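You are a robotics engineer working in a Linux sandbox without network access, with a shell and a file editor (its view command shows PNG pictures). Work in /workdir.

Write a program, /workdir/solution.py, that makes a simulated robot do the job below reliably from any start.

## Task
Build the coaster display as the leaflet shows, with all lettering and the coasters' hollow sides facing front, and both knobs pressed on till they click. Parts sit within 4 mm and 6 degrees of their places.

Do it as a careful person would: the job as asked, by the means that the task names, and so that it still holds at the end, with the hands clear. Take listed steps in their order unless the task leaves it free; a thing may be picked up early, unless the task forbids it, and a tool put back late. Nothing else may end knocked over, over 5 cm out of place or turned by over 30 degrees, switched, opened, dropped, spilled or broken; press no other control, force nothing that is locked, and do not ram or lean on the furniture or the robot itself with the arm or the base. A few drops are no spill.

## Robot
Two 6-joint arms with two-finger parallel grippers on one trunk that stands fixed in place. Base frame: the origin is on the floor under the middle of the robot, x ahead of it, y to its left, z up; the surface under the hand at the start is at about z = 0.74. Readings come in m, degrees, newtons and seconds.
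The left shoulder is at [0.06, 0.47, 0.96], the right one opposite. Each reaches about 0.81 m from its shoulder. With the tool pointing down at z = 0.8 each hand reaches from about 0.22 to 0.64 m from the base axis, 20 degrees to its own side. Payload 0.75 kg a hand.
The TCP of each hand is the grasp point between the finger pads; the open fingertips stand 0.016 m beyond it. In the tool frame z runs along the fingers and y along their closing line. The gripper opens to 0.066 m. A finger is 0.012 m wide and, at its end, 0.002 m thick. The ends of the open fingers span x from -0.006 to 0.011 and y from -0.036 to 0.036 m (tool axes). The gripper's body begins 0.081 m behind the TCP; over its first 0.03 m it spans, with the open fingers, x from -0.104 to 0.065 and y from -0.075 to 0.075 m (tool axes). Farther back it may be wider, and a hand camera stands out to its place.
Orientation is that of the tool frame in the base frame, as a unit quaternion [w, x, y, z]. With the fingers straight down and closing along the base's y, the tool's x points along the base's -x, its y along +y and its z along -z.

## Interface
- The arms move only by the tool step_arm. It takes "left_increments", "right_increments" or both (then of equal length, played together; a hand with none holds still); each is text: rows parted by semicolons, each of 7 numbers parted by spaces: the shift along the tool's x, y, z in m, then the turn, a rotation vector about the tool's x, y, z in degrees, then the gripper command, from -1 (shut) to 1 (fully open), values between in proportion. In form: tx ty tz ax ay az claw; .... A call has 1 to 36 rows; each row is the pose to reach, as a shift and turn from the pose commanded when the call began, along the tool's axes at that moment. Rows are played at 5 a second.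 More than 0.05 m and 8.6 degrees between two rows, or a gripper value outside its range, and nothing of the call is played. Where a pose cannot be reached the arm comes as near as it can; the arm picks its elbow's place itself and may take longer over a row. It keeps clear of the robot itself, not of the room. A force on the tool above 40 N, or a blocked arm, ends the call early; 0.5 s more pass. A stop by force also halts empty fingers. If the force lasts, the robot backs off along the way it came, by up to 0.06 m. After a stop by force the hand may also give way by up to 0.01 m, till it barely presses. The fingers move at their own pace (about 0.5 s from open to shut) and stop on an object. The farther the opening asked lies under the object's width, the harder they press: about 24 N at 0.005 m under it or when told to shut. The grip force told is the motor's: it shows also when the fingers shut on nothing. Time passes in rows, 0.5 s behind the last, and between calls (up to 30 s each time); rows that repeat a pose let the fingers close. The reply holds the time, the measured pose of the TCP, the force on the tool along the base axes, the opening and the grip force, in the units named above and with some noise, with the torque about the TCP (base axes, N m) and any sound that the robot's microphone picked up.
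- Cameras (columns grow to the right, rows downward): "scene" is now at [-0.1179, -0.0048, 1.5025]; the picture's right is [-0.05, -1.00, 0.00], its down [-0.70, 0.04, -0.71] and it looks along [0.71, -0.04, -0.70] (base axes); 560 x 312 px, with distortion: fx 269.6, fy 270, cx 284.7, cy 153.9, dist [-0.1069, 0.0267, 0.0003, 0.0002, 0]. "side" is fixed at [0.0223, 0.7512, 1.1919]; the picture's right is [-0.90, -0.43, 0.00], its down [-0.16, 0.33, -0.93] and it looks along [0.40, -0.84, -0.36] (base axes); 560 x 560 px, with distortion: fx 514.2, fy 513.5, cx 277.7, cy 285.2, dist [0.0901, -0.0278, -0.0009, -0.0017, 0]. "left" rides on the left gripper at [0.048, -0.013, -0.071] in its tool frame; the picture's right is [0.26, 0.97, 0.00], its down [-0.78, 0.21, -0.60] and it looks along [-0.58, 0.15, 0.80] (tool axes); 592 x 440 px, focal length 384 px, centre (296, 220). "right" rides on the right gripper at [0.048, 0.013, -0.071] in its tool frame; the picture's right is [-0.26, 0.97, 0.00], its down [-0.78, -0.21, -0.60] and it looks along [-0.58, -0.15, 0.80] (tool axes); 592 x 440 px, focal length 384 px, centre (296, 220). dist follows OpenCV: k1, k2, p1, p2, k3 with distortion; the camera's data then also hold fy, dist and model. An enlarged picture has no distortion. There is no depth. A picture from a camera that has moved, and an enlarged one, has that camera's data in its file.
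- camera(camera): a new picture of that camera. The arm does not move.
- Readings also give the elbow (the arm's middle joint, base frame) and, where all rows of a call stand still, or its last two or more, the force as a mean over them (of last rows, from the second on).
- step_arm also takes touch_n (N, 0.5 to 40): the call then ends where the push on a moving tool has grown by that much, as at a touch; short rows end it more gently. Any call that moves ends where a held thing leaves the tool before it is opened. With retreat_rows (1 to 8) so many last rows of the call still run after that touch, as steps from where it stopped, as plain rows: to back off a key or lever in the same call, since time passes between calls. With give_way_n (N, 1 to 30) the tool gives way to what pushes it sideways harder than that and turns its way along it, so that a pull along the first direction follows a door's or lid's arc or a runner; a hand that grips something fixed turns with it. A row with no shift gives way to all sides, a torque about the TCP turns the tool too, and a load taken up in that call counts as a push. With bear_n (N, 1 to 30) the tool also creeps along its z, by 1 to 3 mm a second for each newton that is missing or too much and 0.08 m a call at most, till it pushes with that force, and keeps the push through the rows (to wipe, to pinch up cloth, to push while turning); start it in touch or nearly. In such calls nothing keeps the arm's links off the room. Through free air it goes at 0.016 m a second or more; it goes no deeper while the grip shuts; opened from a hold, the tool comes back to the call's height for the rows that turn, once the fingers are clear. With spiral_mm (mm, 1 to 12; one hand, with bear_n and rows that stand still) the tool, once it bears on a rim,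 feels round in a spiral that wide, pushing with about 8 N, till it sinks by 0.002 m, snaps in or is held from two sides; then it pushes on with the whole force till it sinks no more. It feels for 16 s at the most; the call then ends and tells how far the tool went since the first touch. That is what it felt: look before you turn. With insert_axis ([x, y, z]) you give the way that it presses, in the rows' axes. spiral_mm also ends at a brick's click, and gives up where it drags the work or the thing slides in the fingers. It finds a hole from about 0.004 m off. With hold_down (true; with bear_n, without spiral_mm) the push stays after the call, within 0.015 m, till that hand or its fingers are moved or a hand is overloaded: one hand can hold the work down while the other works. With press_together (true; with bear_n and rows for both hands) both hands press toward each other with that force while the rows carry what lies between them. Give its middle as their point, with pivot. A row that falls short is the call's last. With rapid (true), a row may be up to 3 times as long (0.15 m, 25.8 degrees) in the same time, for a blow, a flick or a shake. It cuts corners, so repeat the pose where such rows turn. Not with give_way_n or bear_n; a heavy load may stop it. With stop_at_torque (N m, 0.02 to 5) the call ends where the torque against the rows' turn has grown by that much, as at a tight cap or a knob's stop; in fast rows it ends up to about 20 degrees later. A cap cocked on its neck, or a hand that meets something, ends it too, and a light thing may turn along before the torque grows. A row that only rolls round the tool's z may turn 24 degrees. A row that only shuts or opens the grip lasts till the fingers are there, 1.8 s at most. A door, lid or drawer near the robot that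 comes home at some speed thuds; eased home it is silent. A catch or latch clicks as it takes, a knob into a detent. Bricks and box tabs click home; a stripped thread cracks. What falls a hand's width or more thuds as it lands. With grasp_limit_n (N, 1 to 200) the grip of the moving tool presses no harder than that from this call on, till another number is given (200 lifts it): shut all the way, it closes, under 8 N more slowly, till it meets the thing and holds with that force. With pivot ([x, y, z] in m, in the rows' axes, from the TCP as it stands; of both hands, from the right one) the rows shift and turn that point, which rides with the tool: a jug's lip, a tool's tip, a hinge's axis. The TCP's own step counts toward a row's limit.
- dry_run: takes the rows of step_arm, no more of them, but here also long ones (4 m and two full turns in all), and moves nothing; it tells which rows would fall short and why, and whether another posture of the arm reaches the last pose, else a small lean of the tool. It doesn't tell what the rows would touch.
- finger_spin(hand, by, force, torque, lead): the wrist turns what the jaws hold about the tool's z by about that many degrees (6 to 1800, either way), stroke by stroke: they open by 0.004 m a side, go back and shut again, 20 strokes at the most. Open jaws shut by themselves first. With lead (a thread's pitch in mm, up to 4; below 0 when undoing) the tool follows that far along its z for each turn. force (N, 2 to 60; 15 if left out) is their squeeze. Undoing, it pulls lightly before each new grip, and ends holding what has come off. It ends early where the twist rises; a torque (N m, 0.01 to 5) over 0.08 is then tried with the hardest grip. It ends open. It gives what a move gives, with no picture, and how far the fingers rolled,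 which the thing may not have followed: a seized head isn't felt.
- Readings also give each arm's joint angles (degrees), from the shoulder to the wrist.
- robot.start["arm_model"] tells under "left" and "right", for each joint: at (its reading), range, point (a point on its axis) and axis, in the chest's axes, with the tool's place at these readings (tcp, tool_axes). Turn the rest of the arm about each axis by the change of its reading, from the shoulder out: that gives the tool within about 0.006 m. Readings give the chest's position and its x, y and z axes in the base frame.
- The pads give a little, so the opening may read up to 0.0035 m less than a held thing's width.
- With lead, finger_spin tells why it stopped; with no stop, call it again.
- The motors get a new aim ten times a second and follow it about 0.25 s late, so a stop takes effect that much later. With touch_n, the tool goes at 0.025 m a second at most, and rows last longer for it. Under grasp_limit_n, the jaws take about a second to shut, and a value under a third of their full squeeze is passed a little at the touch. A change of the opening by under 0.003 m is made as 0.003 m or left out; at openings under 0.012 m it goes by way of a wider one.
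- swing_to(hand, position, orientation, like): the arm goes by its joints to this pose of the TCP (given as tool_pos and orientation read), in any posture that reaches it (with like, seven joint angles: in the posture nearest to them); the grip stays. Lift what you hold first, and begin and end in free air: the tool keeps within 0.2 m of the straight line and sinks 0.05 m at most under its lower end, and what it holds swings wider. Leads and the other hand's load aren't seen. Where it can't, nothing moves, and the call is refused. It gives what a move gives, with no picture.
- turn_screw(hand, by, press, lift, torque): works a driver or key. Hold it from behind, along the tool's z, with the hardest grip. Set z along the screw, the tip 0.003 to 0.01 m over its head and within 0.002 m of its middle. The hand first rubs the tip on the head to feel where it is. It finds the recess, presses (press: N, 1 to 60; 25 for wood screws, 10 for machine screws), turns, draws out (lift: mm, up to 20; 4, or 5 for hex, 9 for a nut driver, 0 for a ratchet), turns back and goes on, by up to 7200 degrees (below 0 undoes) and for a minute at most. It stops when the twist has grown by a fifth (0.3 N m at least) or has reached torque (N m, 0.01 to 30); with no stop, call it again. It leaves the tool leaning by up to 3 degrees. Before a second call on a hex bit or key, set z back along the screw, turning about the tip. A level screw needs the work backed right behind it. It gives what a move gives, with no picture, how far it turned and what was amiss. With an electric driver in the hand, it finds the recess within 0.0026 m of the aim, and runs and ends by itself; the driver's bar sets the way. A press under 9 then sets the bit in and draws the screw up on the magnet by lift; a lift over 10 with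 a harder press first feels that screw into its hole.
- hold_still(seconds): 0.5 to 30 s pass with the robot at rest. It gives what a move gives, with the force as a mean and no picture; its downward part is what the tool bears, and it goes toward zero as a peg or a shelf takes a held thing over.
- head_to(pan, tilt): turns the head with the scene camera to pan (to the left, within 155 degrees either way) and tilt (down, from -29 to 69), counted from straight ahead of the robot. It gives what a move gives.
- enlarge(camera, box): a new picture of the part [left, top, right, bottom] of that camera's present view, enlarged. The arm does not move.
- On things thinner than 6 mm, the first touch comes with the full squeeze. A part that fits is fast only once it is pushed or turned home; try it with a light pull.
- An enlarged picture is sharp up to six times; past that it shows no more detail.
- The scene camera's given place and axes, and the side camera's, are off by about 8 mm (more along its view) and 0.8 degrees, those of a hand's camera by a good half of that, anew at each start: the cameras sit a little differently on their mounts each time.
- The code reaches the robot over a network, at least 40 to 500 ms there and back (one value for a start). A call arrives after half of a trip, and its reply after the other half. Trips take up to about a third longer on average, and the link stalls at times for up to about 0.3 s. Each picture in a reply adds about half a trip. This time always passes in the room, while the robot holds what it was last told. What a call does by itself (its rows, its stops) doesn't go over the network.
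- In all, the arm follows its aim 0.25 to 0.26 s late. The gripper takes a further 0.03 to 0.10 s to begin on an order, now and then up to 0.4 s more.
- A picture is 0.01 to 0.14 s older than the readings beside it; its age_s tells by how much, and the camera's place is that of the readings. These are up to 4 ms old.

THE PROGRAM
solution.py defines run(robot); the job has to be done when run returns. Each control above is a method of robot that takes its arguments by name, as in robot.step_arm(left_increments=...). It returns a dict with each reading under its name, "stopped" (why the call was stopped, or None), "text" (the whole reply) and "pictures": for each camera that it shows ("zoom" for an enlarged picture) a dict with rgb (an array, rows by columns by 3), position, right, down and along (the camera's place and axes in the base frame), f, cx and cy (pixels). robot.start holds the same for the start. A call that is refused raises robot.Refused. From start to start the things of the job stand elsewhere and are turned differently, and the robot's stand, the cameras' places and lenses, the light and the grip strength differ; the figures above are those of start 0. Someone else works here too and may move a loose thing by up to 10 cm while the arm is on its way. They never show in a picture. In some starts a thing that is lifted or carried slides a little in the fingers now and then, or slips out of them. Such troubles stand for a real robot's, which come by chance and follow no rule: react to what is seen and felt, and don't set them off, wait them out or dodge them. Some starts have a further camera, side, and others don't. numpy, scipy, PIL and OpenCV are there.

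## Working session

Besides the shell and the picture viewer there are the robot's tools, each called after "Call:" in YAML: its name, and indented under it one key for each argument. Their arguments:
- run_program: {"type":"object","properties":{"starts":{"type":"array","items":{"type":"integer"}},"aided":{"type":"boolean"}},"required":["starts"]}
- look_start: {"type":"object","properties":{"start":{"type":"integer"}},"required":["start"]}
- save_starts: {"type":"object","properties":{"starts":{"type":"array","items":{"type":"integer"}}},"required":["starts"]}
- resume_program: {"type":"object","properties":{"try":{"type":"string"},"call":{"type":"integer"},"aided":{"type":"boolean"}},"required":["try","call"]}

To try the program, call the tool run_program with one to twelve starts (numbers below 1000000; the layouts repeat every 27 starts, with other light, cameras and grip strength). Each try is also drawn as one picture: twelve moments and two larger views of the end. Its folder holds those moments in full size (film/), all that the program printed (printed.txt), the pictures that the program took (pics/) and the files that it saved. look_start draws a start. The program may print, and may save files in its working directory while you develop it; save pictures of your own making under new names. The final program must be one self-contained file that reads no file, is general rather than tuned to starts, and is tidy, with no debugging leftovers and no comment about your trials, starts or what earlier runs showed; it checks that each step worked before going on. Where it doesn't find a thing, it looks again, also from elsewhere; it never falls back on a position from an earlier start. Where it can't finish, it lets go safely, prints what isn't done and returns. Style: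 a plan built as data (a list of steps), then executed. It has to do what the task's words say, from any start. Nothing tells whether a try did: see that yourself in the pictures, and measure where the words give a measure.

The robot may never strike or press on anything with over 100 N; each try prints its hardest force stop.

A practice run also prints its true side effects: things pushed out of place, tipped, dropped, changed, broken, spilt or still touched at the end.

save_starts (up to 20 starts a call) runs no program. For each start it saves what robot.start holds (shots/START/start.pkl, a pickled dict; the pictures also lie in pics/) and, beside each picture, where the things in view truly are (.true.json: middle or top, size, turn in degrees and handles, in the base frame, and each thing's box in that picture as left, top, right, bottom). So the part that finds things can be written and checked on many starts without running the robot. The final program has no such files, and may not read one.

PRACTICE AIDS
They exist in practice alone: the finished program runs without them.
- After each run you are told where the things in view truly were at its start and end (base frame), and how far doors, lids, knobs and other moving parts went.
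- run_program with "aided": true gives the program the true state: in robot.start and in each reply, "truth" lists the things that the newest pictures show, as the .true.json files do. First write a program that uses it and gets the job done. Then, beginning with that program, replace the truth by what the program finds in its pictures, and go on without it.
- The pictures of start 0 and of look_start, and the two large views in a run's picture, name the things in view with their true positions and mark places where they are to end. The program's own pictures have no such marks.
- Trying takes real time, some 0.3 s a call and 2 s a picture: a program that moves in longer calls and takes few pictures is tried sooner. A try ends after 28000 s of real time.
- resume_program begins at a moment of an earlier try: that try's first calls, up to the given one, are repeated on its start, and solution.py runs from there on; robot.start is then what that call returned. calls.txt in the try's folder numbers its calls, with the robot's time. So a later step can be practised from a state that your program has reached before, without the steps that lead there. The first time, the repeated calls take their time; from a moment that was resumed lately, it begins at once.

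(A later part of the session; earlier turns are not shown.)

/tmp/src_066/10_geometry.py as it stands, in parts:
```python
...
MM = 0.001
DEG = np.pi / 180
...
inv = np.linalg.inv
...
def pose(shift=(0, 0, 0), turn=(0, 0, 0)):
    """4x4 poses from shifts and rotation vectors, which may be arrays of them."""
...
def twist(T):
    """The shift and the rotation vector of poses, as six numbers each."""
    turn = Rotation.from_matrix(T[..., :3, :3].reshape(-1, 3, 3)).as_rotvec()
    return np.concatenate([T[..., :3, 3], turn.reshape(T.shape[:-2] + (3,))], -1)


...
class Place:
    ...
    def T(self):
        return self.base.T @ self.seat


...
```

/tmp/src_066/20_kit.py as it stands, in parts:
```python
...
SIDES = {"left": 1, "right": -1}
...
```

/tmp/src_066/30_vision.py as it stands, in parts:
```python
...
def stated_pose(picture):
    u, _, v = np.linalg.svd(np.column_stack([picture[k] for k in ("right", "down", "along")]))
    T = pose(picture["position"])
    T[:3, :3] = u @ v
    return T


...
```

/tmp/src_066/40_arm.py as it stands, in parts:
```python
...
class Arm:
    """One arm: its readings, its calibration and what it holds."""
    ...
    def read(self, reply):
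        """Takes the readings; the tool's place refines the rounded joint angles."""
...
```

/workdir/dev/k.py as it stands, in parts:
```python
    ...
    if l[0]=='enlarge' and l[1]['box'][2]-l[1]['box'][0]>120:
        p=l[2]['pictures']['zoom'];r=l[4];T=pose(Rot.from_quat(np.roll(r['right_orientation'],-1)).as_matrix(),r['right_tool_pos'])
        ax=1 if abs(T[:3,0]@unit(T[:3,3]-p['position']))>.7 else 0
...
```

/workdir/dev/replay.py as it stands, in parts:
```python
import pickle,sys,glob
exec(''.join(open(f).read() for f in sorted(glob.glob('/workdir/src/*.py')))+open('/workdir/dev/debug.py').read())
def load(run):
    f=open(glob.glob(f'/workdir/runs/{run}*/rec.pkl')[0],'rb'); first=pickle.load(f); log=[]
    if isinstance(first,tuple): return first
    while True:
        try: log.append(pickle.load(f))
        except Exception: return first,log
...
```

```bash
cd /workdir; sed -n 900,1130p runs/067_start3062/calls.txt | awk '{printf "%s:%s ", $1,$4} END{print ""}' | fold -w 220; head -3 runs/067_start3062/calls.txt | cut -c1-300
```

```text
900:step_arm 901:step_arm 902:camera 903:enlarge 904:step_arm 905:step_arm 906:step_arm 907:camera 908:enlarge 909:step_arm 910:step_arm 911:step_arm 912:swing_to 913:step_arm 914:step_arm 915:enlarge 916:enlarge 917:enl
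arge 918:enlarge 919:enlarge 920:enlarge 921:enlarge 922:enlarge 923:enlarge 924:enlarge 925:enlarge 926:step_arm 927:step_arm 928:enlarge 929:camera 930:enlarge 931:step_arm 932:step_arm 933:step_arm 934:step_arm 935:st
ep_arm 936:step_arm 937:step_arm 938:step_arm 939:enlarge 940:step_arm 941:step_arm 942:camera 943:enlarge 944:step_arm 945:enlarge 946:camera 947:enlarge 948:step_arm 949:step_arm 950:step_arm 951:step_arm 952:camera 95
3:enlarge 954:step_arm 955:step_arm 956:step_arm 957:step_arm 958:step_arm 959:step_arm 960:step_arm 961:step_arm 962:step_arm 963:camera 964:enlarge 965:step_arm 966:step_arm 967:step_arm 968:step_arm 969:step_arm 970:s
tep_arm 971:camera 972:enlarge 973:enlarge 974:step_arm 975:step_arm 976:step_arm 977:enlarge 978:camera 979:enlarge 980:step_arm 981:step_arm 982:step_arm 983:step_arm 984:step_arm 985:step_arm 986:step_arm 987:step_arm
 988:enlarge 989:step_arm 990:step_arm 991:camera 992:enlarge 993:step_arm 994:step_arm 995:enlarge 996:camera 997:enlarge 998:step_arm 999:step_arm 1000:camera 1001:enlarge 1002:step_arm 1003:step_arm 1004:step_arm 1005
:step_arm 1006:step_arm 1007:step_arm 1008:step_arm 1009:step_arm 1010:camera 1011:enlarge 1012:step_arm 1013:step_arm 1014:step_arm 1015:step_arm 1016:enlarge 1017:camera 1018:enlarge 1019:step_arm 1020:step_arm 1021:st
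ep_arm 1022:step_arm 1023:step_arm 1024:camera 1025:enlarge 1026:step_arm 1027:step_arm 1028:step_arm 1029:step_arm 1030:step_arm 1031:step_arm 1032:step_arm 1033:step_arm 1034:step_arm 1035:step_arm 1036:camera 1037:enl
arge 1038:step_arm 1039:step_arm 1040:step_arm 1041:step_arm 1042:enlarge 1043:camera 1044:enlarge 1045:step_arm 1046:step_arm 1047:step_arm 1048:step_arm 1049:camera 1050:enlarge 1051:step_arm 1052:step_arm 1053:step_ar
m 1054:step_arm 1055:step_arm 1056:step_arm 1057:step_arm 1058:step_arm 1059:step_arm 1060:step_arm 1061:camera 1062:enlarge 1063:step_arm 1064:step_arm 1065:step_arm 1066:step_arm 1067:enlarge 1068:camera 1069:enlarge 1
070:step_arm 1071:step_arm 1072:step_arm 1073:step_arm 1074:camera 1075:enlarge 1076:step_arm 1077:step_arm 1078:step_arm 1079:step_arm 1080:step_arm 1081:step_arm 1082:step_arm 1083:step_arm 1084:step_arm 1085:step_arm 
1086:step_arm 1087:camera 1088:enlarge 1089:step_arm 1090:step_arm 1091:step_arm 1092:step_arm 1093:enlarge 1094:camera 1095:enlarge 1096:step_arm 1097:step_arm 1098:step_arm 1099:camera 1100:enlarge 1101:step_arm 1102:s
tep_arm 1103:step_arm 1104:step_arm 1105:step_arm 1106:step_arm 1107:step_arm 1108:step_arm 1109:step_arm 1110:step_arm 1111:camera 1112:enlarge 1113:step_arm 1114:step_arm 1115:step_arm 1116:enlarge 1117:camera 1118:enl
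arge 1119:step_arm 1120:step_arm 1121:camera 1122:enlarge 1123:step_arm 1124:step_arm 1125:step_arm 1126:step_arm 1127:step_arm 1128:step_arm 1129:step_arm 1130:step_arm 
1 2.1 s swing_to
2 4.2 s swing_to
3 5.8 s head_to
```

```bash
cd /workdir; cat src/40_arm.py
```

```text
# ---------------------------------------------------------------------------
# The arms
# ---------------------------------------------------------------------------

ELBOW_OFFSET, LINK, HAND_LENGTH = 0.0595, 0.3, 0.2
JOINT_STEPS = np.array([[0, 0, 0], [0, 0, 0], [ELBOW_OFFSET, 0, LINK],
                        [0, 0, LINK], [0, 0, 0], [0, 0, HAND_LENGTH]])
JOINT_AXES = np.array([Z, Y, Y, Z, Y, Z])
JOINT_LOW = np.array([-100, -80, 24, -165, 12, -168]) * DEG
JOINT_HIGH = np.array([120, 66, 160, 165, 120, 168]) * DEG
JOINT_STIFFNESS = np.array([67, 250, 230, 63, 160, 31])     # N m per radian
MOST_LEAD = 6.8 * DEG                                       # an arm that trails by more is blocked
FULL_OPENING = 0.066
LEVEL_JOINTS = np.array([1, 0, 0, 0, 0, 1], bool)
HOME = np.array([0, -31, 112, 0, 99, 0]) * DEG

FINGER = np.vstack([block((-4.5, 9.5), (-1, 3), (17, 17.5)), block((-22, 23), (3, 25), (-36, -35)),
                    block((-29, 29), (4, 28), (-58, -48)), block((-20, 20), (5, 28), (-75, -74))])
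FINGERS = [Shape([(None, FINGER * [1, side, 1])]) for side in (1, -1)]
PALM = Shape([(None, block((-22, 32), (-78, 78), (-101, -76))),
              (None, block((-41, 20), (-31, 31), (-215, -98))),
              (None, block((-112, -39), (-24, 24), (-140, -94))),
              (None, block((30, 68), (-28, 28), (-98, -83)))])
FOREARM = Shape([(None, block((-36, 36), (-36, 36), (-330, 0)))])
# Balls (x, y, z, radius) that fill a finger and the rest of the hand.
FINGER_BALLS = np.array([
    (x + side * (width - radius), y, z, radius) for side in (-1, 0, 1)
    for x, width, y, z, radius in [
        (2.5, 6, 1, 15, 1), (2.5, 7.5, 2.3, 10, 1.8), (2, 9.5, 3.7, 4, 2.8), (2, 12, 5.7, -4, 4.2),
        (1, 15, 8, -14, 6), (1, 19, 11, -26, 8), (0, 24, 14, -40, 10), (0, 28, 15, -54, 11),
        (0, 20, 16, -68, 11)]]) * MM
PALM_BALLS = np.array(
    [(x, y, -87, 14) for x in (-8, 18) for y in span(66, 16.5)]
    + [(-14, 0, -116, 34), (-88, 0, -117, 30), (-55, 0, -125, 22), (53, 8, -82, 16),
       (53, -8, -82, 16), (0, 0, -160, 34), (0, 0, -200, 34)]) * MM


def joint_frames(q):
    """Frames of the six joints seen from the shoulder; the last one is the tool's."""
    steps = pose(JOINT_STEPS, JOINT_AXES * q[..., None])
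    for joint in range(1, 6):
        steps[..., joint, :, :] = steps[..., joint - 1, :, :] @ steps[..., joint, :, :]
    return steps


def forward(q):
    return joint_frames(q)[..., 5, :, :]


def inverse(T):
    """Joint angles for tool poses seen from the shoulder; the elbow's is 0 if out of reach."""
    x, y, z = np.moveaxis(T[..., :3, 3] - HAND_LENGTH * T[..., :3, 2], -1, 0)
    upper, crook = np.hypot(ELBOW_OFFSET, LINK), np.arctan2(ELBOW_OFFSET, LINK)
    cosine = (x * x + y * y + z * z - upper ** 2 - LINK ** 2) / (2 * upper * LINK)
    bend = np.arccos(np.clip(cosine, -1, 1))
    yaw = np.arctan2(y, x)
    lift = (np.arctan2(np.hypot(x, y), z) - crook
            - np.arctan2(LINK * np.sin(bend), upper + LINK * np.cos(bend)))
    forearm = pose(turn=yaw[..., None] * Z) @ pose(turn=(lift + bend + crook)[..., None] * Y)
    W = inv(forearm) @ T
    return np.stack([yaw, lift, np.where(cosine > 1, 0, bend + crook),
                     np.arctan2(W[..., 1, 2], W[..., 0, 2]),
                     np.arccos(np.clip(W[..., 2, 2], -1, 1)),
                     np.arctan2(W[..., 2, 1], -W[..., 2, 0])], -1)


def jacobian(q):
    frames = joint_frames(q)
    axes = np.einsum("jab,jb->ja", frames[:, :3, :3], JOINT_AXES)
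    return np.hstack([np.cross(axes, frames[5, :3, 3] - frames[:, :3, 3]), axes]).T


def joint_room(q):
    """The angle by which the nearest joint is short of the end of its useful range."""
    return np.minimum(q - JOINT_LOW, JOINT_HIGH - q).min(-1)


def shoulder_load(q):
    """The arm's weight on the shoulder's lifting joint: about 1 when it is stretched out."""
    outward = joint_frames(q * [0, 1, 1, 1, 1, 1])[..., 0, 3]
    return (outward @ [0, 0, 1, 0, 1, 0.4])[..., None]


def sag(q):
    """By how much the joints hang behind their aims, friction apart."""
    return ([0, 0, 0.55, 0, 0, 0] + shoulder_load(q) * [0, 1.27, 0, 0, 0, 0]) * DEG


def sticking(q):
    """By how much more an aim must lead before its joint moves."""
    return ([0.3, 0.27, 0.25, 0.13, 0.2, 0.3] + shoulder_load(q) * [0, 0.47, 0, 0, 0, 0]) * DEG


class Arm:
    """One arm: its readings, its calibration and what it holds."""

    def __init__(self, side, start):
        sign = SIDES[side]
        self.side = side
        self.signs = np.array([-sign, 1, 1, -sign, 1, -sign])
        self.shoulder = pose([0.06, 0.47 * sign, 0.96])
        self.held = self.kind = self.hold = self.in_hand = self.white = None
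        self.read(start)
        self.stated_mount = (at(yaw=-14.87 * sign) @ pose([0.0497, 0, -0.071], -36.66 * DEG * Y)
                             @ at(yaw=90))
        self.set_errors(np.zeros(18))
        self.aim = self.q.copy()
        self.stuck, self.lead = np.zeros(6), -sag(self.q)
        self.gap = FULL_OPENING

    def read(self, reply):
        """Takes the readings; the tool's place refines the rounded joint angles."""
        q = np.delete(reply[self.side + "_joint angles"], 2) * DEG * self.signs
        miss = reply[self.side + "_tool_pos"] - (self.shoulder @ forward(q))[:3, 3]
        J = jacobian(q)[:3]
        self.q = q + J.T @ np.linalg.solve(J @ J.T + 0.01 * np.eye(3), miss)
        self.opening = reply[self.side + "_opening"]
        self.force = np.array(reply[self.side + "_wrist_force"])

    def read_picture(self, picture):
        """Takes the joint angles from the stated place of the hand camera, which is fresher."""
        q = inverse(inv(self.shoulder) @ stated_pose(picture) @ inv(self.stated_mount))
        if abs(q - self.q).max() < 3 * DEG:
            self.q = q

    def set_errors(self, errors):
        """The joints' zero errors, then the shoulder's and the camera's misplacements."""
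        self.errors, self.zero = errors, errors[:6]
        self.T = self.shoulder @ untwist(errors[6:12])
        self.mount = self.stated_mount @ untwist(errors[12:])

    @property
    def at_home(self):
        return abs(self.q - HOME).max() < 5 * DEG

    def tool(self, q=None):
        return self.T @ forward((self.q if q is None else q) + self.zero)

    def solve(self, T):
        return inverse(inv(self.T) @ T) - self.zero

    def clasp(self, part, kind, hold):
        """Notes that the fingers have closed on a part."""
        self.held, self.kind, self.hold, self.in_hand = part, kind, hold, inv(self.tool()) @ part.T

    def square_held(self):
        """The pads centre and square a held part, so it can be off its hold only along them."""
        along_pads = twist(self.in_hand @ self.hold) * [1, 0, 1, 0, 1, 0]
        self.in_hand = untwist(along_pads) @ inv(self.hold)

    def calibrate(self, views):
        """Fits the arm's errors to views of its camera, whose poses have been measured."""
        floor = np.diag(np.repeat([0.3 * MM, 0.06 * DEG], 3) ** 2)
        angles, cameras = np.array([view.q for view in views]), np.array([view.T for view in views])
        scales = inv(np.linalg.cholesky([view.covariance + floor for view in views]))
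        spread = np.r_[np.full(6, 2 * DEG), np.repeat([12 * MM, DEG, 5 * MM, 0.5 * DEG], 3)]

        def misses(errors):
            self.set_errors(errors * spread)
            off = twist(inv(cameras) @ self.tool(angles) @ self.mount)
            return np.r_[np.einsum("nab,nb->na", scales, off).ravel(), errors]

        best = least_squares(misses, self.errors / spread, loss="soft_l1", f_scale=2, ftol=1e-4)
        self.set_errors(best.x * spread)

    def bodies(self, q=None):
        """The hand and forearm as bodies that hide things and stand in the way."""
        frames = self.T @ joint_frames((self.q if q is None else q) + self.zero)
        fingers = [Body(shape, frames[5] @ pose(Y * side * self.opening / 2))
                   for shape, side in zip(FINGERS, (1, -1))]
        return fingers + [Body(PALM, frames[5]), Body(FOREARM, frames[3])]

    def balls(self, q, opening):
        """Centres and radii of balls that fill the hand, the forearm and the upper arm's crook."""
        frames = self.T @ joint_frames(q + self.zero)
        finger = FINGER_BALLS + [0, opening / 2, 0, 0]
        hand = np.vstack([finger, finger * [1, -1, 1, 1], PALM_BALLS])
        forearm = np.outer(np.linspace(-0.3, -0.04, 7), Z)
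        centres = np.hstack([carry(frames[:, 5], hand[:, :3]), carry(frames[:, 3], forearm),
                             carry(frames[:, 1], np.outer([LINK], Z))])
        return centres, np.r_[hand[:, 3], np.full(8, 38 * MM)]

    def yielding(self, force):
        """How far the aim must lead the joints for the tool to push with this force."""
        return jacobian(self.q)[:3].T @ (force @ self.T[:3, :3]) / JOINT_STIFFNESS

    def rows(self, aims):
        """The text of step_arm's rows for these joint aims, which become the last ones given."""
        steps = twist(inv(forward(self.aim)) @ forward(aims)) / np.repeat([1, DEG], 3)
        for aim, band in zip(aims, sticking(aims)):
            self.stuck = np.clip(self.stuck + (aim - self.aim) / band, -1, 1)
            self.aim = aim.copy()
        claw = np.clip(2 * self.gap / FULL_OPENING - 1, -1, 1)
        return "; ".join(" ".join(f"{value:.6f}" for value in (*step, claw)) for step in steps)


def paced(paths, pace):
    """Cuts paths of joint angles, played together, into rows no longer than pace."""
    corners = np.arange(len(paths[0]))
    fine = np.linspace(0, corners[-1], 24 * corners[-1] + 1)

    def along(path, places):
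        return np.column_stack([np.interp(places, corners, joint) for joint in np.transpose(path)])

    cost = 1e-9
    for path in paths:
        q = along(path, fine)
        steps = twist(inv(forward(q[:-1])) @ forward(q[1:]))
        turn = np.maximum(norm(steps[:, 3:]), abs(np.diff(q, axis=0)).max(1))
        rows = np.maximum(norm(steps[:, :3]) / pace, turn / min(7 * DEG, 4 * pace))
        cost = np.maximum(cost, rows)
    total = np.r_[0, np.cumsum(cost)]
    places = np.interp(np.linspace(0, total[-1], int(total[-1]) + 2)[1:], total, fine)
    return [along(path, places) for path in paths]


class Machine:
    """The link to the robot, and the arms' elementary moves."""

    def __init__(self, robot):
        self.robot = robot
        self.arms = [Arm(side, robot.start) for side in SIDES]
        self.clicked = False

    def call(self, control, **arguments):
        try:
            reply = getattr(self.robot, control)(**arguments)
        except self.robot.Refused as refusal:
            raise Failed(f"{control} was refused: {refusal}") from refusal
        if "left_tool_pos" in reply:
            for arm in self.arms:
                arm.read(reply)
        sounds = reply["text"].lower().partition("heard:")[2].split("\n")[0]
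        self.clicked |= "snap" in sounds or "click" in sounds
        return reply

    def swing(self, arm, q):
        """Goes to joint angles by swing_to, after which the arm's aim is known exactly."""
        T = arm.shoulder @ forward(q)
        quaternion = np.roll(Rotation.from_matrix(T[:3, :3]).as_quat(), 1)
        readings = np.insert(q * arm.signs / DEG, 2, 0)
        self.call("swing_to", hand=arm.side, position=T[:3, 3].tolist(),
                  orientation=quaternion.tolist(), like=readings.tolist())
        arm.aim = q.copy()

    def play(self, ways, pace=0.04, rest=1):
        """Leads each arm's aim through the joint angles given for it."""
        paths = paced([[arm.aim, *way] for arm, way in ways.items()], pace)
        paths = [np.vstack([path] + [path[-1]] * rest) for path in paths]
        for first in range(0, len(paths[0]), 36):
            self.send({arm: path[first:first + 36] for arm, path in zip(ways, paths)})

    def send(self, rows):
        texts = {arm.side + "_increments": arm.rows(aims) for arm, aims in rows.items()}
        reply = self.call("step_arm", **texts)
        behind = max(abs(arm.aim - arm.q).max() for arm in rows)
        if reply["stopped"] or "out of reach" in reply["text"] or behind > 12 * DEG:
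            for arm in rows:
                arm.aim = arm.q - sag(arm.q)
            raise Failed(f"a move ended early: {reply['stopped'] or 'the arm did not follow'}")

    def grip(self, arms, gap):
        """Opens or shuts the fingers to a gap; 0 grips."""
        for arm in arms:
            arm.gap = gap
        self.play({arm: [arm.aim] for arm in arms}, rest=3)

    def steer(self, arm, way, pace):
        """Moves the joints along a way, with the aim leading by what friction and sag take."""
        way = np.array(way)
        if joint_room(way).min() < -6 * DEG or abs(np.diff([arm.q, *way], axis=0)).max() > 1:
            raise Failed(f"the {arm.side} arm cannot reach that far")
        change = way[-1] - arm.q
        turning = (abs(change) > 0.08 * DEG) * (np.sign(change) - arm.stuck)
        self.play({arm: way + arm.aim - arm.q + turning * sticking(arm.q)}, pace)
        arm.lead = arm.aim - arm.q

    def glide(self, arm, T, pace=0.012):
        """Moves the tool straight to T."""
        count = 2 + int(norm((T - arm.tool())[:3, 3]) / 0.015)
        self.steer(arm, arm.solve(between(arm.tool(), T, np.arange(1, count + 1) / count)), pace)

    def lift(self, arm, height):
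        """Raises the tool straight up, and makes sure that it has got there."""
        goal = shifted(arm.tool(), Z * height)
        for _ in range(3):
            self.glide(arm, goal, 0.005)
            if (goal - arm.tool())[2, 3] < 7 * MM:
                return
        raise Failed(f"the {arm.side} hand does not rise")

    def touch_down(self, arm):
        """Lowers the tool till it, or what it holds, rests on something."""
        goal = arm.tool()
        while goal[2, 3] > TABLE_TOP and arm.force[2] < 8 and (arm.tool() - goal)[2, 3] < 15 * MM:
            goal = shifted(goal, -Z * 5 * MM)
            self.play({arm: [arm.solve(goal) - sag(arm.q)]}, 0.005)

    def creep(self, arm, T, learning=0.2):
        """Goes on a short way from a glide, precisely.

        The joints that bear weight keep their lead, which is learnt slowly, as they move in jerks.
        The others get a brief push and are then left at ease.
        """
        if norm(twist(inv(arm.tool()) @ T)[3:]) > 8 * DEG:
            self.glide(arm, T, 0.003)
        goal = arm.solve(T)
        end = goal + arm.lead * ~LEVEL_JOINTS
        wanted = abs(goal - arm.q) > 0.13 * sticking(goal) * [1, 1, 1, 1, 1, 4]
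        pushed = end + 0.8 * sticking(goal) * np.sign(goal - arm.q) * wanted
        ramp = np.where(LEVEL_JOINTS, pushed, np.linspace(arm.aim, end, 4)[1:])
        self.send({arm: np.vstack([ramp, end])})
        arm.lead = arm.lead + learning * (goal - arm.q)

    def push(self, arm, T, forces, pace=0.006):
        """Aims at T and adds these forces, one after the other."""
        self.play({arm: [arm.solve(T) + arm.lead * ~LEVEL_JOINTS + arm.yielding(force)
                         for force in forces]}, pace)

    def relax(self, arms):
        """Takes the lead out of the aims, so that the hands push on nothing."""
        self.play({arm: [arm.q - sag(arm.q)] for arm in arms}, 0.005, rest=2)
```

```bash
cd /workdir; cat src/60_paths.py; sed -n 1,25p runs/068_start3070/log.txt | cut -c1-200; python dev/looks.py 068_start3070 13 14 15 16 17 18
```

```text
# ---------------------------------------------------------------------------
# Clear paths
# ---------------------------------------------------------------------------

# The robot's deck and shoulders, and the wall on its right, which may almost touch the deck.
ROBOT = Shape([(None, block((-300, 205), (-650, 650), (700, 840))),
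               (None, block((-500, 1100), (-900, -635), (700, 1700)))]
              + [(None, lathe([(70, 840), (70, 1030)], x=60, y=y, sides=8)) for y in (470, -470)])
# The table and the leaflet on it, seen from the board.
SURROUNDINGS = Shape([(None, block((-220, 600), (-800, 800), (-60, -BOARD_THICKNESS))),
                      (None, block((245, 450), (-330, 330), (-BOARD_THICKNESS, 280)))])


def skin(shape, spacing=0.008):
    """Points all over the edges of a shape."""
    counts = (norm(shape.b - shape.a) / spacing).astype(int) + 2
    points = np.vstack([np.linspace(a, b, n) for a, b, n in zip(shape.a, shape.b, counts)])
    return points[np.unique((points / spacing * 1.5).round(), axis=0, return_index=True)[1]]


class Space:
    """Where one arm, and what it holds, may be."""

    def __init__(self, bench, arm, ignore=(), opening=None, alone=False):
        self.arm = arm
        self.opening = arm.opening if opening is None else opening
        self.load = np.zeros((0, 3))
        if arm.held and not alone:
            self.load, ignore = carry(arm.in_hand, skin(arm.held.shape)), (arm.held, *ignore)
        bench.scene()
        self.obstacles = [body for body in bench.things.values() if body not in ignore]
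        self.obstacles += [Body(ROBOT, np.eye(4)), bench.table]
        if not alone:
            self.obstacles += bench.other(arm).bodies()

    def gaps(self, q):
        """The least gap to anything, for each row of joint angles; many rows go in batches."""
        if len(q) > 400:
            return np.concatenate([self.gaps(batch) for batch in np.array_split(q, len(q) // 200)])
        centres, radii = self.arm.balls(q, self.opening)
        centres = np.hstack([centres, carry(self.arm.tool(q), self.load)])
        return clearance(centres, np.r_[radii, np.zeros(len(self.load))], self.obstacles)

    def route(self, goal, margin=0.03):
        """Joint angles that lead from where the arm is to the goal, clear of everything."""
        start = self.arm.q
        ends = self.arm.tool(np.array([start, goal]))[:, :3, 3]
        end_gaps = self.gaps(np.array([start, goal]))
        end_gaps -= 0.3 * abs(end_gaps) + 1 * MM

        def clear(a, b):
            q = paced([[a, b]], 0.012)[0]
            away = norm(self.arm.tool(q)[:, None, :3, 3] - ends)
            wanted = np.minimum(margin, (end_gaps + 0.2 * away).min(1))
            return all((self.gaps(q[part]) >= wanted[part]).all()
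                       for part in (slice(3, None, 6), slice(None)) if len(q[part]))

        def escapes(q):
            """Ways out of an end, straight up or back, each as a list that starts at the end."""
            tool = self.arm.tool(q)
            steps = (0, 40), (0, 90), (0, 150), (50, 0), (50, 70), (100, 0)
            outs = self.arm.solve(np.array([at(z=up) @ tool @ at(z=-back) for back, up in steps]))
            return [[q]] + [[q, out] for out in outs
                            if joint_room(out) > 0 and abs(out - q).max() < 1 and clear(q, out)]

        def length(way):
            return norm(np.diff(way, axis=0)).sum()

        if clear(start, goal):
            return [goal]
        trees = [escapes(start), escapes(goal)]
        pairs = sorted(itertools.product(*trees), key=lambda two: length(two[0] + two[1][::-1]))
        for first, last in pairs:
            if clear(first[-1], last[-1]):
                return first[1:] + last[::-1]
        for turn in range(1200):
            sample = RANDOM.uniform(JOINT_LOW, JOINT_HIGH)
            sample += RANDOM.uniform(0, 0.8) * (RANDOM.choice([start, goal, HOME]) - sample)
            branch = min(trees[turn % 2], key=lambda way: norm(way[-1] - sample))
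            node = branch[-1] + (sample - branch[-1]) * min(1, 0.6 / norm(sample - branch[-1]))
            if clear(branch[-1], node):
                trees[turn % 2].append(branch + [node])
                other = min(trees[1 - turn % 2], key=lambda way: norm(way[-1] - node))
                if clear(node, other[-1]):
                    way = (branch + [node] + other[::-1])[::-1 if turn % 2 else 1]
                    for index in range(len(way) - 2, 0, -1):
                        if clear(way[index - 1], way[index + 1]):
                            del way[index]
                    return way[1:]
        raise Failed(f"the {self.arm.side} arm has no clear way")


def travel(bench, arm, goal):
    """Takes an arm to these joint angles by a clear way."""
    arm.set_errors(arm.errors)
    pace = 0.03 if arm.held else 0.045
    way = paced([[arm.q, *Space(bench, arm).route(goal)]], 0.8 * pace)[0]
    rising = (np.diff([arm.q, *way], axis=0) < 0) * [0, 1, 0, 0, 0, 0]
    bench.machine.play({arm: way - sag(way) - rising * sticking(way)}, pace)


def viewpoints(bench, arm, point, box, count):
    """Joint angles, unlike one another, from which the hand camera sees about that point.

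    The camera stays in a box, whose y is counted toward the arm's own side.
    """
    target = point + RANDOM.uniform(-1, 1, (3000, 3)) * [0.05, 0.08, 0]
    eye = RANDOM.uniform(*box, (3000, 3)) * [1, SIDES[arm.side], 1]
    along = unit(target - eye)
    right = unit(np.cross(RANDOM.normal(size=(3000, 3)), along))
    cameras = pose(eye)
    cameras[:, :3, :3] = np.stack([right, np.cross(along, right), along], -1)
    q = arm.solve(cameras @ pose(turn=-X * 12 * DEG) @ inv(arm.mount))
    q = q[(joint_room(q) > 5 * DEG) & (arm.tool(q)[:, 2, 2] < -0.25)]
    q = q[Space(bench, arm).gaps(q) > 0.039]
    if len(q) < count:
        raise Failed(f"the {arm.side} hand camera cannot get a view")
    weights = np.array([3, 2, 2, 1, 1.5, 0.7])
    chosen = [q[norm((q - arm.q) * weights).argmin()]]
    while len(chosen) < count:
        chosen.append(q[norm((q[:, None] - chosen) * weights).min(1).argmax()])
    tour = [chosen.pop(0)]
    while chosen:
        tour.append(chosen.pop(norm(np.array(chosen) - tour[-1]).argmin()))
    return tour


def sight_bench(bench, arm):
    """Views of the bench from many postures of an arm, which is calibrated roughly on the way."""
    arm.set_errors(0 * arm.errors)
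    things, shots = list(bench.things.values()), []
    box = [0.26, -0.05, 0.96], [0.58, 0.36, 1.12]
    for q in viewpoints(bench, arm, bench["plinth"].middle + Y * SIDES[arm.side] * 0.05, box, 12):
        travel(bench, arm, q)
        view = bench.hand_view(arm)
        reach = 9 if len(shots) < 3 else 3
        turns = grid(span(reach, 0.5), span(reach, 0.5), span(reach * 0.7, 2)) * DEG
        motion, _ = sweep([view], things, bench.scene(), view.T @ pose(turn=turns) @ inv(view.T), 3)
        view.T = inv(motion) @ view.T
        for pixels in (14, 6):
            covariance = fit([view], things, bench.scene(), [Free([view], view.T, 15, 3)], pixels)
        if agreement([view], bench["plinth"], bench.scene()) > 0.45:
            view.covariance, view.q = covariance, arm.q
            shots.append(view)
            arm.calibrate(shots)
    travel(bench, arm, HOME)
    if len(shots) < 6:
        raise Failed(f"the {arm.side} hand camera did not see the bench well enough")
    return shots


def calibrate(bench):
    """Finds the errors of the arms and of the head camera, in one fit to many pictures."""
    shots = {arm: sight_bench(bench, arm) for arm in bench.arms}
    views, overview = [view for some in shots.values() for view in some], bench.overview()
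    for reach in (5, 4):
        frees = [Free([view], view.T, 5, 1) for view in views]
        bench.adjust(views + overview, [*frees, Free(overview, overview[0].T, 5, 0.5)], reach)
    bench.head = overview[0].T
    for arm in bench.arms:
        arm.calibrate(shots[arm])
 > take riser right 1.1 t=164 call 73
   look 0 riser 0.99 part [-0.16 -0.05  0.   -0.    0.    0.02] arm [ 1.38  1.16 -1.  ]
   look 1 riser 0.95 part [-0.5   0.84  1.27  0.61  0.06  0.03] arm [0.58 0.61 1.47]
 > put riser on  t=210 call 92
   look 2 riser 0.99 part [ 0.02  0.74 -0.17  0.09 -0.06  0.1 ] arm [ 1.04  0.01 -0.01]
   look 3 riser 0.95 part [-1.02  0.59  0.96  0.19  0.01  0.12] arm [0.69 0.99 0.96]
   look 4 riser 0.99 part [-0.52  0.45  0.34 -0.   -0.02  0.03] arm [0.65 0.51 0.32]
 > let_go riser off [1.   0.33 0.21] t=236 call 108
   look 5 riser 1.00 part [-0.31  1.35  0.    0.   -0.   -0.04] arm [ 0.87  0.15 -0.15]
 > take sign left 1.2 t=243 call 114
   look 6 sign 1.00 part [-0.2  -0.2   0.   -0.   -0.   -0.05] arm [ 1.89 -3.38 -5.36]
   look 7 sign 1.00 part [ 0.17  0.94 -0.68  1.02 -0.17 -0.1 ] arm [ 1.39 -2.26 -4.36]
 > put sign on  t=280 call 133
   look 8 sign 0.98 part [-1.33  3.31 -4.42 -0.01  0.11 -0.04] arm [ 3.21  1.19 -4.29]
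      creep 138 z 753.1 off [-4.36 -0.11 -1.91] rot [0.   0.55 0.24] F [-3.3 -0.4  0.5]
      creep 139 z 750.0 off [-4.86  0.1  -2.  ] rot [0.04 0.77 0.26] F [-3.1  0.9 -0.4]
   look 9 sign 0.82 part [-1.52  3.6  -6.31  0.25 -0.19 -0.17] arm [ 2.7   1.24 -5.21]
      creep 142 z 747.2 off [-3.42 -0.25 -1.83] rot [-0.13  0.48  0.08] F [-1.2  0.1 -0.3]
      creep 143 z 744.5 off [-3.54 -0.44 -1.54] rot [-0.12  0.56  0.06] F [-4.8  0.6  0.4]
      creep 144 z 742.9 off [-2.64 -0.67 -0.07] rot [-0.15  0.35  0.06] F [-3.5 -0.2  0. ]
      creep 145 z 742.7 off [-2.44 -0.67  2.7 ] rot [-0.14  0.37  0.06] F [-5.2  0.3  6.1]
      push 146 z 742.5 off [-0.99  0.24  2.51] rot [-0.08  0.25  0.1 ] F [-6.   0.9  8.3]
   look 10 sign 0.88 part [-1.12  3.23 -5.17  0.5  -0.02  0.04] arm [ 2.68  0.96 -4.75]
 > let_go sign off [ 2.23  1.31 -2.68] t=307 call 148
   look 11 sign 0.97 part [-0.04  1.67 -0.   -0.    0.    0.28] arm [ 2.96  0.73 -5.93]
```

View /workdir/dev/a.png

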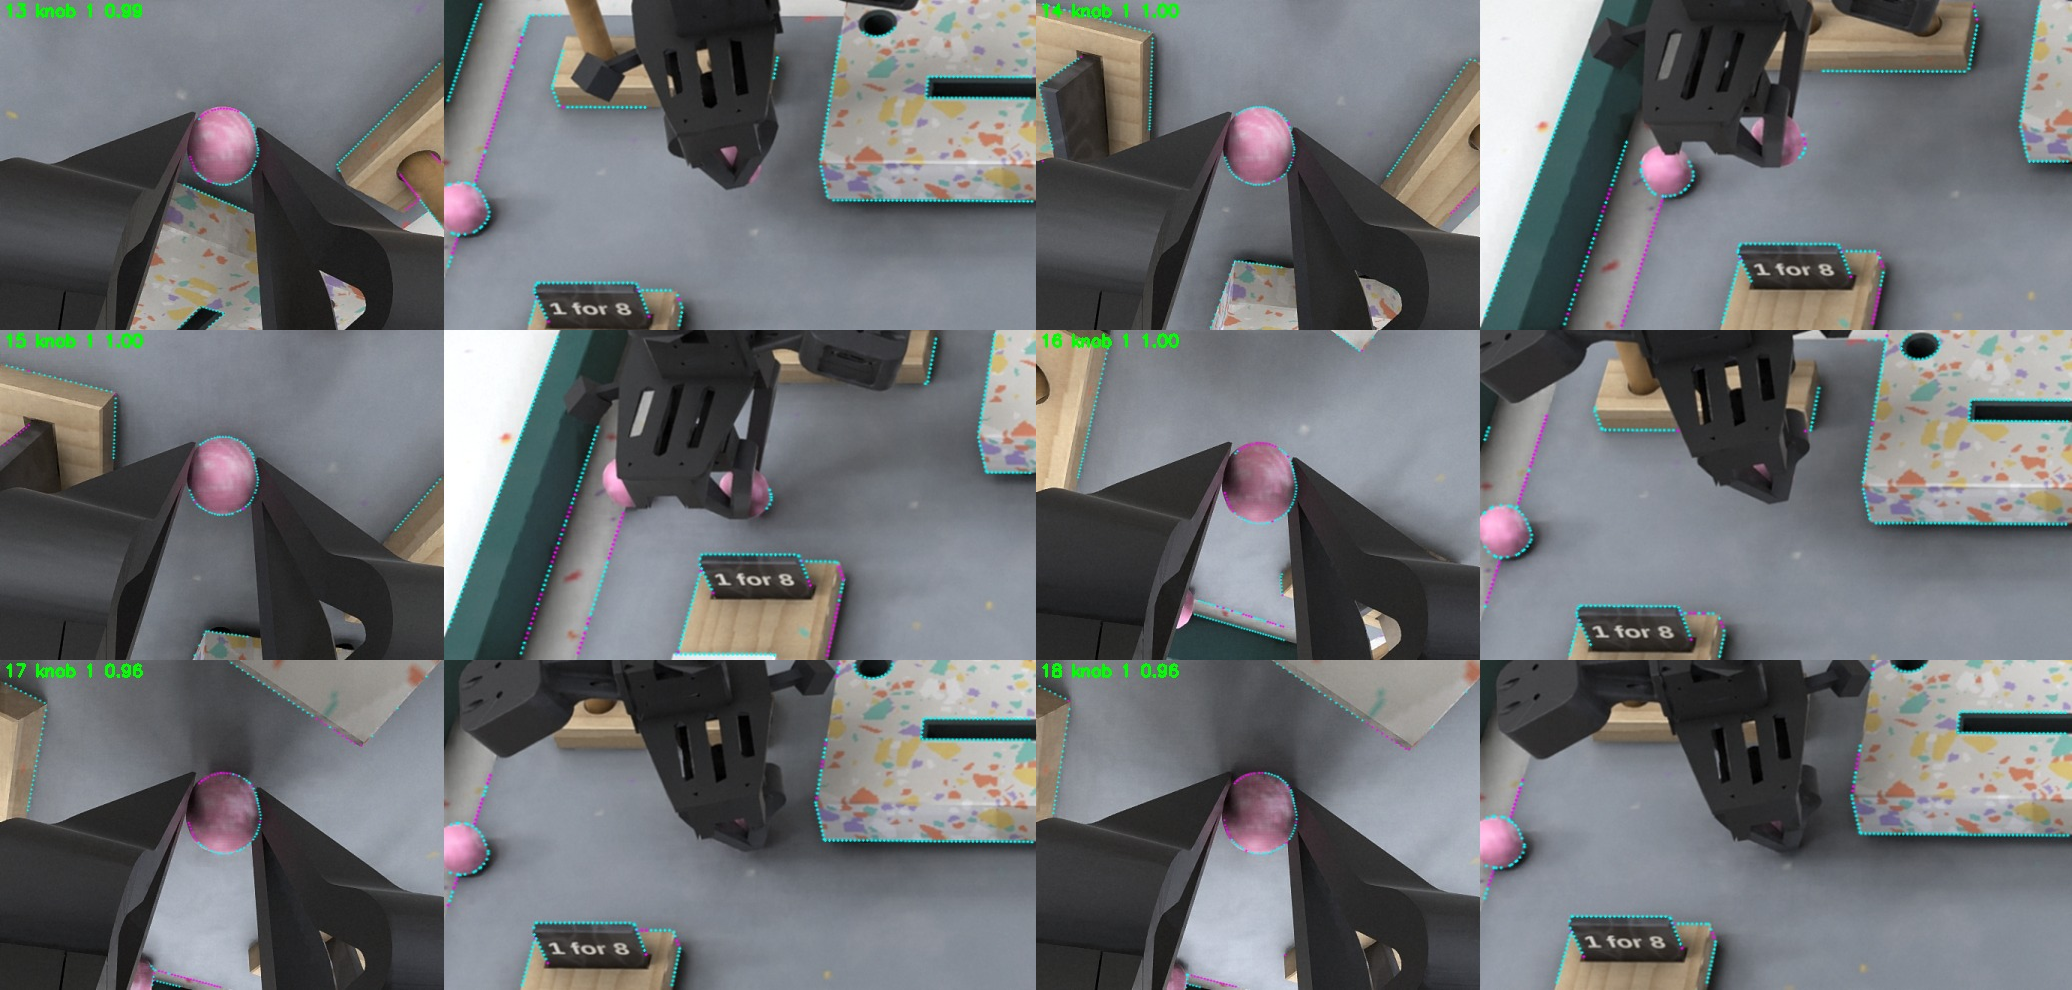

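```bash
cd /workdir; cat > /tmp/m1.py <<'EOF'
import glob,pickle,sys
exec(''.join(open(f).read() for f in sorted(glob.glob('/workdir/src/*.py'))))
np.set_printoptions(precision=2,suppress=True,linewidth=170)
def tool_of(r,s):
    w,x,y,z=r[s+'_orientation']; T=pose(np.array(r[s+'_tool_pos'])); T[:3,:3]=Rotation.from_quat([x,y,z,w]).as_matrix(); return T
for f in sorted(glob.glob('shots/3[0-7]?/start.pkl'))+sorted(glob.glob('runs/068*/rec.pkl')):
    r=pickle.load(open(f,'rb')); out=[]
    for s in SIDES:
        a=Arm(s,r); M=inv(tool_of(r,s))@stated_pose(r['pictures'][s])
        out.append(twist(inv(a.stated_mount)@M)/np.repeat([MM,DEG],3))
    out=np.array(out)
    if abs(out[:,:3]).max()>0.5 or abs(out[:,3:]).max()>0.25 or 'runs' in f: print(f,out.ravel())
EOF
python /tmp/m1.py
```

```text
shots/300/start.pkl [ 0.18 -0.54  0.16 -0.06  0.05  0.08 -0.    0.88  0.22  0.01  0.02  0.05]
shots/301/start.pkl [ 0.07  0.27  0.52 -0.08  0.   -0.06 -0.28  0.    0.43  0.    0.07 -0.07]
shots/302/start.pkl [-0.18 -1.12 -0.41  0.07 -0.07 -0.02  0.87 -0.4  -0.31 -0.09 -0.05 -0.02]
shots/304/start.pkl [-0.56 -0.05 -0.02  0.09 -0.1  -0.03 -0.03 -0.95 -0.86  0.04 -0.09 -0.08]
shots/305/start.pkl [ 0.19  0.14  0.48 -0.    0.01  0.02 -0.61 -0.13  0.01 -0.03  0.11  0.01]
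shots/306/start.pkl [-0.38 -0.43 -0.04  0.09 -0.05  0.05  0.89  0.   -0.22 -0.01  0.    0.05]
shots/307/start.pkl [-0.53 -0.34 -0.48 -0.04  0.   -0.02  0.52 -0.15 -0.63  0.03  0.03  0.03]
shots/308/start.pkl [-0.34 -0.5  -0.22 -0.01 -0.04  0.08  0.42 -0.37 -0.65  0.02  0.05  0.06]
shots/309/start.pkl [ 0.49 -0.28 -0.2   0.02 -0.07 -0.14  0.44  0.6   0.13  0.06 -0.03 -0.06]
shots/310/start.pkl [-0.08  0.4   0.32 -0.02 -0.   -0.01 -0.65  0.13 -0.31  0.01  0.    0.01]
shots/311/start.pkl [-0.28 -0.35 -0.33 -0.05 -0.09 -0.09  1.09 -0.26 -0.66 -0.11 -0.09 -0.01]
shots/312/start.pkl [ 0.25  0.46  0.36  0.04 -0.02 -0.01 -0.51  0.43  0.15 -0.03  0.    0.01]
shots/313/start.pkl [ 0.61 -0.04 -0.01  0.06 -0.08 -0.1   0.61  0.68  0.04  0.09  0.02 -0.04]
shots/314/start.pkl [ 0.19 -0.55  0.09  0.03  0.02 -0.1   0.46  0.5   0.07  0.08  0.09 -0.17]
shots/315/start.pkl [-0.13 -0.51 -0.37 -0.06  0.03  0.22  0.42 -0.26 -0.32  0.1   0.11  0.08]
shots/316/start.pkl [-0.5  -0.16 -0.01  0.03 -0.02  0.04  0.23 -0.58 -0.58  0.01  0.1   0.05]
shots/317/start.pkl [ 0.29 -0.45 -0.29  0.07 -0.03 -0.04  0.54  0.62  0.35  0.01  0.04  0.03]
shots/319/start.pkl [-0.7   0.1   0.3  -0.   -0.03  0.1  -0.43 -0.36 -0.54 -0.12 -0.04  0.05]
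shots/320/start.pkl [ 0.2  -0.05 -0.23  0.12 -0.03  0.07  0.56  0.83  0.32  0.03 -0.08  0.06]
shots/321/start.pkl [-0.01  0.46  0.36  0.07 -0.1   0.02 -0.82 -0.34 -0.39 -0.05  0.01 -0.07]
shots/322/start.pkl [-0.3  -0.31 -0.29 -0.04 -0.04  0.02  0.75  0.2  -0.05 -0.07 -0.02  0.08]
shots/323/start.pkl [-0.29  0.39  0.3  -0.03 -0.09  0.01 -0.83  0.17 -0.72  0.03 -0.05 -0.04]
shots/324/start.pkl [-0.26 -0.18  0.15 -0.11 -0.1   0.02 -0.03 -0.52  0.83 -0.09 -0.02 -0.04]
shots/325/start.pkl [ 0.75 -0.03 -0.24 -0.01 -0.08 -0.12 -0.02  1.28  0.49 -0.02  0.03  0.02]
shots/326/start.pkl [ 0.43  0.4   0.33  0.01 -0.11 -0.06 -0.72  0.14  0.23 -0.03 -0.06  0.05]
shots/327/start.pkl [ 0.29 -0.45 -0.29 -0.01  0.06  0.01  0.2   0.6   0.28 -0.06  0.04 -0.  ]
shots/328/start.pkl [-0.06  0.22  0.33 -0.02  0.04  0.02 -0.89 -0.43 -0.69 -0.04  0.09  0.01]
shots/329/start.pkl [-0.33 -0.03  0.16 -0.02 -0.12  0.02 -0.43 -0.36 -0.59 -0.05  0.01  0.06]
shots/331/start.pkl [-0.16 -0.61 -0.13  0.01  0.01  0.06  0.42 -0.06 -0.07  0.01 -0.01  0.09]
shots/332/start.pkl [ 0.1  -0.41 -0.18  0.05 -0.05 -0.04  1.08  0.73 -0.15  0.05  0.04 -0.05]
shots/333/start.pkl [-0.19 -0.35 -0.38  0.17 -0.02 -0.03  0.85 -0.06 -0.09  0.03 -0.01 -0.02]
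shots/334/start.pkl [ 0.36 -0.28 -0.06  0.03 -0.1  -0.06  0.13  0.69  0.35 -0.05 -0.04  0.01]
shots/335/start.pkl [ 0.24  0.48  0.14 -0.03 -0.07 -0.04 -0.54  0.21  0.   -0.15 -0.04  0.07]
shots/336/start.pkl [-0.2   0.36  0.2   0.08 -0.05 -0.09 -0.16 -0.51 -0.3   0.    0.04 -0.1 ]
shots/337/start.pkl [ 0.22 -0.2   0.18  0.02  0.02  0.04  0.28  1.03  0.4   0.11  0.08  0.07]
shots/338/start.pkl [-0.18  0.3   0.37  0.05 -0.02  0.06 -0.71  0.08  0.02 -0.02 -0.01 -0.  ]
shots/339/start.pkl [-0.09 -0.6  -0.28  0.07 -0.1  -0.11  0.73  0.62  0.24  0.04 -0.05 -0.02]
shots/340/start.pkl [ 0.55  0.19  0.15  0.04 -0.15 -0.01 -0.8   0.42  0.04 -0.03 -0.08  0.01]
shots/341/start.pkl [ 0.64  0.01  0.18 -0.05 -0.04  0.01  0.06  0.56  0.36  0.06 -0.06  0.03]
shots/342/start.pkl [-0.63 -0.07 -0.1   0.08  0.02 -0.    0.44 -0.87 -0.37  0.07  0.06 -0.1 ]
shots/344/start.pkl [-0.3  -0.33 -0.37  0.03 -0.14 -0.07  0.82 -0.36 -0.43 -0.07 -0.02 -0.03]
shots/345/start.pkl [ 0.48 -0.24 -0.17  0.04 -0.06  0.03  0.4   0.87  0.41  0.12  0.06  0.08]
shots/347/start.pkl [ 0.45 -0.36  0.13  0.05 -0.15 -0.02  0.53  0.34  0.1  -0.01 -0.   -0.02]
shots/348/start.pkl [ 0.17  0.57  0.06  0.03 -0.15  0.01 -0.89  0.22 -0.39  0.02 -0.09  0.07]
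shots/349/start.pkl [-0.08 -0.54  0.13  0.04 -0.05 -0.04  0.72  0.1  -0.12 -0.07  0.   -0.06]
shots/351/start.pkl [ 0.72 -0.03  0.05  0.07 -0.07  0.04 -0.13  0.82  0.4   0.11 -0.    0.02]
shots/352/start.pkl [ 0.39  0.03  0.32  0.05 -0.03  0.07 -0.56  0.53  0.12 -0.01 -0.01 -0.02]
shots/353/start.pkl [-0.54 -0.16  0.29 -0.09 -0.02  0.11  0.75 -0.46 -0.52 -0.03  0.04  0.06]
shots/354/start.pkl [ 0.54 -0.33 -0.01  0.08 -0.    0.04  0.21  0.    0.06 -0.04  0.13 -0.03]
shots/355/start.pkl [-0.01 -0.63 -0.39  0.02  0.01  0.05  0.87  0.56 -0.07  0.09  0.    0.07]
shots/356/start.pkl [ 0.27 -1.24  0.13  0.14  0.02  0.02  0.56  0.4   0.25  0.03  0.02  0.06]
shots/357/start.pkl [ 0.16  0.42  2.23  0.04  0.02 -0.08 -0.69  0.22 -0.06  0.13  0.1   0.03]
shots/358/start.pkl [ 0.26 -0.2  -0.13  0.05 -0.05 -0.08  0.39  0.67  0.08  0.    0.03  0.04]
shots/359/start.pkl [ 0.43  0.55  0.4  -0.01 -0.15  0.04 -0.77  0.29 -0.18 -0.03 -0.06  0.06]
shots/361/start.pkl [ 0.62 -0.21  0.12 -0.03 -0.07 -0.06  0.13  0.58  0.56 -0.06  0.   -0.08]
shots/362/start.pkl [ 0.48 -0.15  0.06 -0.03  0.   -0.03  0.57  0.6   0.64  0.    0.02  0.04]
shots/363/start.pkl [-0.34 -0.32 -0.28 -0.06 -0.03  0.06  0.8  -0.17 -0.17  0.02  0.01  0.06]
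shots/364/start.pkl [-0.    0.65  0.14 -0.01 -0.06 -0.07 -0.88 -0.06 -0.2  -0.12 -0.01 -0.04]
shots/365/start.pkl [ 0.19  0.28  0.32  0.04 -0.09 -0.07 -0.33 -0.1  -0.61  0.03 -0.05 -0.04]
shots/366/start.pkl [-0.57  0.11  0.08  0.06  0.03 -0.1   0.07 -0.75 -0.48 -0.03  0.01 -0.03]
shots/367/start.pkl [ 0.6  -0.01  0.02  0.02  0.06  0.03 -0.2   0.7   0.47 -0.    0.01  0.01]
shots/368/start.pkl [ 0.14 -0.31 -0.19  0.03  0.02 -0.02  1.03  0.38 -0.42 -0.    0.02  0.07]
shots/369/start.pkl [ 0.82  0.17 -0.1   0.11  0.04  0.03 -0.3   0.34  0.32  0.03  0.05 -0.08]
shots/370/start.pkl [-0.21 -0.16  0.12  0.01 -0.08 -0.06 -0.67 -0.35 -0.36 -0.1  -0.07 -0.13]
shots/371/start.pkl [ 0.79  0.03 -0.18 -0.02 -0.03  0.01  0.07  0.68 -0.08 -0.01  0.11  0.01]
shots/372/start.pkl [-0.24  0.17  0.48  0.11 -0.09 -0.07 -0.41 -0.58 -0.47 -0.    0.03 -0.03]
shots/373/start.pkl [ 0.43  0.17  0.47  0.01  0.01  0.01 -0.62  0.85  0.22  0.02  0.11  0.  ]
shots/374/start.pkl [ 0.11  0.24  0.26 -0.01 -0.01  0.04 -0.87  0.22 -0.1  -0.01  0.09 -0.07]
shots/375/start.pkl [ 0.75  0.04  0.08 -0.04 -0.04 -0.07 -0.04  0.38  0.19 -0.02  0.11  0.02]
shots/376/start.pkl [ 0.04 -0.57 -0.44  0.05 -0.06  0.09  0.64  0.02 -0.21  0.05 -0.01  0.09]
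shots/377/start.pkl [-0.09  0.41  0.12 -0.1  -0.02 -0.   -0.59 -1.63  0.04 -0.1   0.08 -0.08]
shots/378/start.pkl [ 0.73 -0.11  0.34  0.07 -0.12  0.01 -0.06  1.01  0.25  0.06  0.03  0.02]
shots/379/start.pkl [ 0.25 -0.59 -0.51 -0.02 -0.06  0.03  0.97  0.09 -0.33 -0.03 -0.02 -0.02]
runs/068_start3062/rec.pkl [-0.12  0.27  6.5  -0.01 -0.05 -0.06 -0.6  -0.27 -0.66  0.05  0.01 -0.09]
runs/068_start3066/rec.pkl [ 0.66 -0.27  1.18 -0.02 -0.07  0.04  0.41  0.67  0.2  -0.07  0.04  0.07]
runs/068_start3068/rec.pkl [ 0.41  0.12  0.07  0.1  -0.09 -0.01 -0.1   0.34  0.15 -0.04 -0.04 -0.04]
runs/068_start3070/rec.pkl [ 0.18 -0.12  6.23 -0.02 -0.04  0.02  0.62  0.64  0.2  -0.04 -0.    0.04]
```

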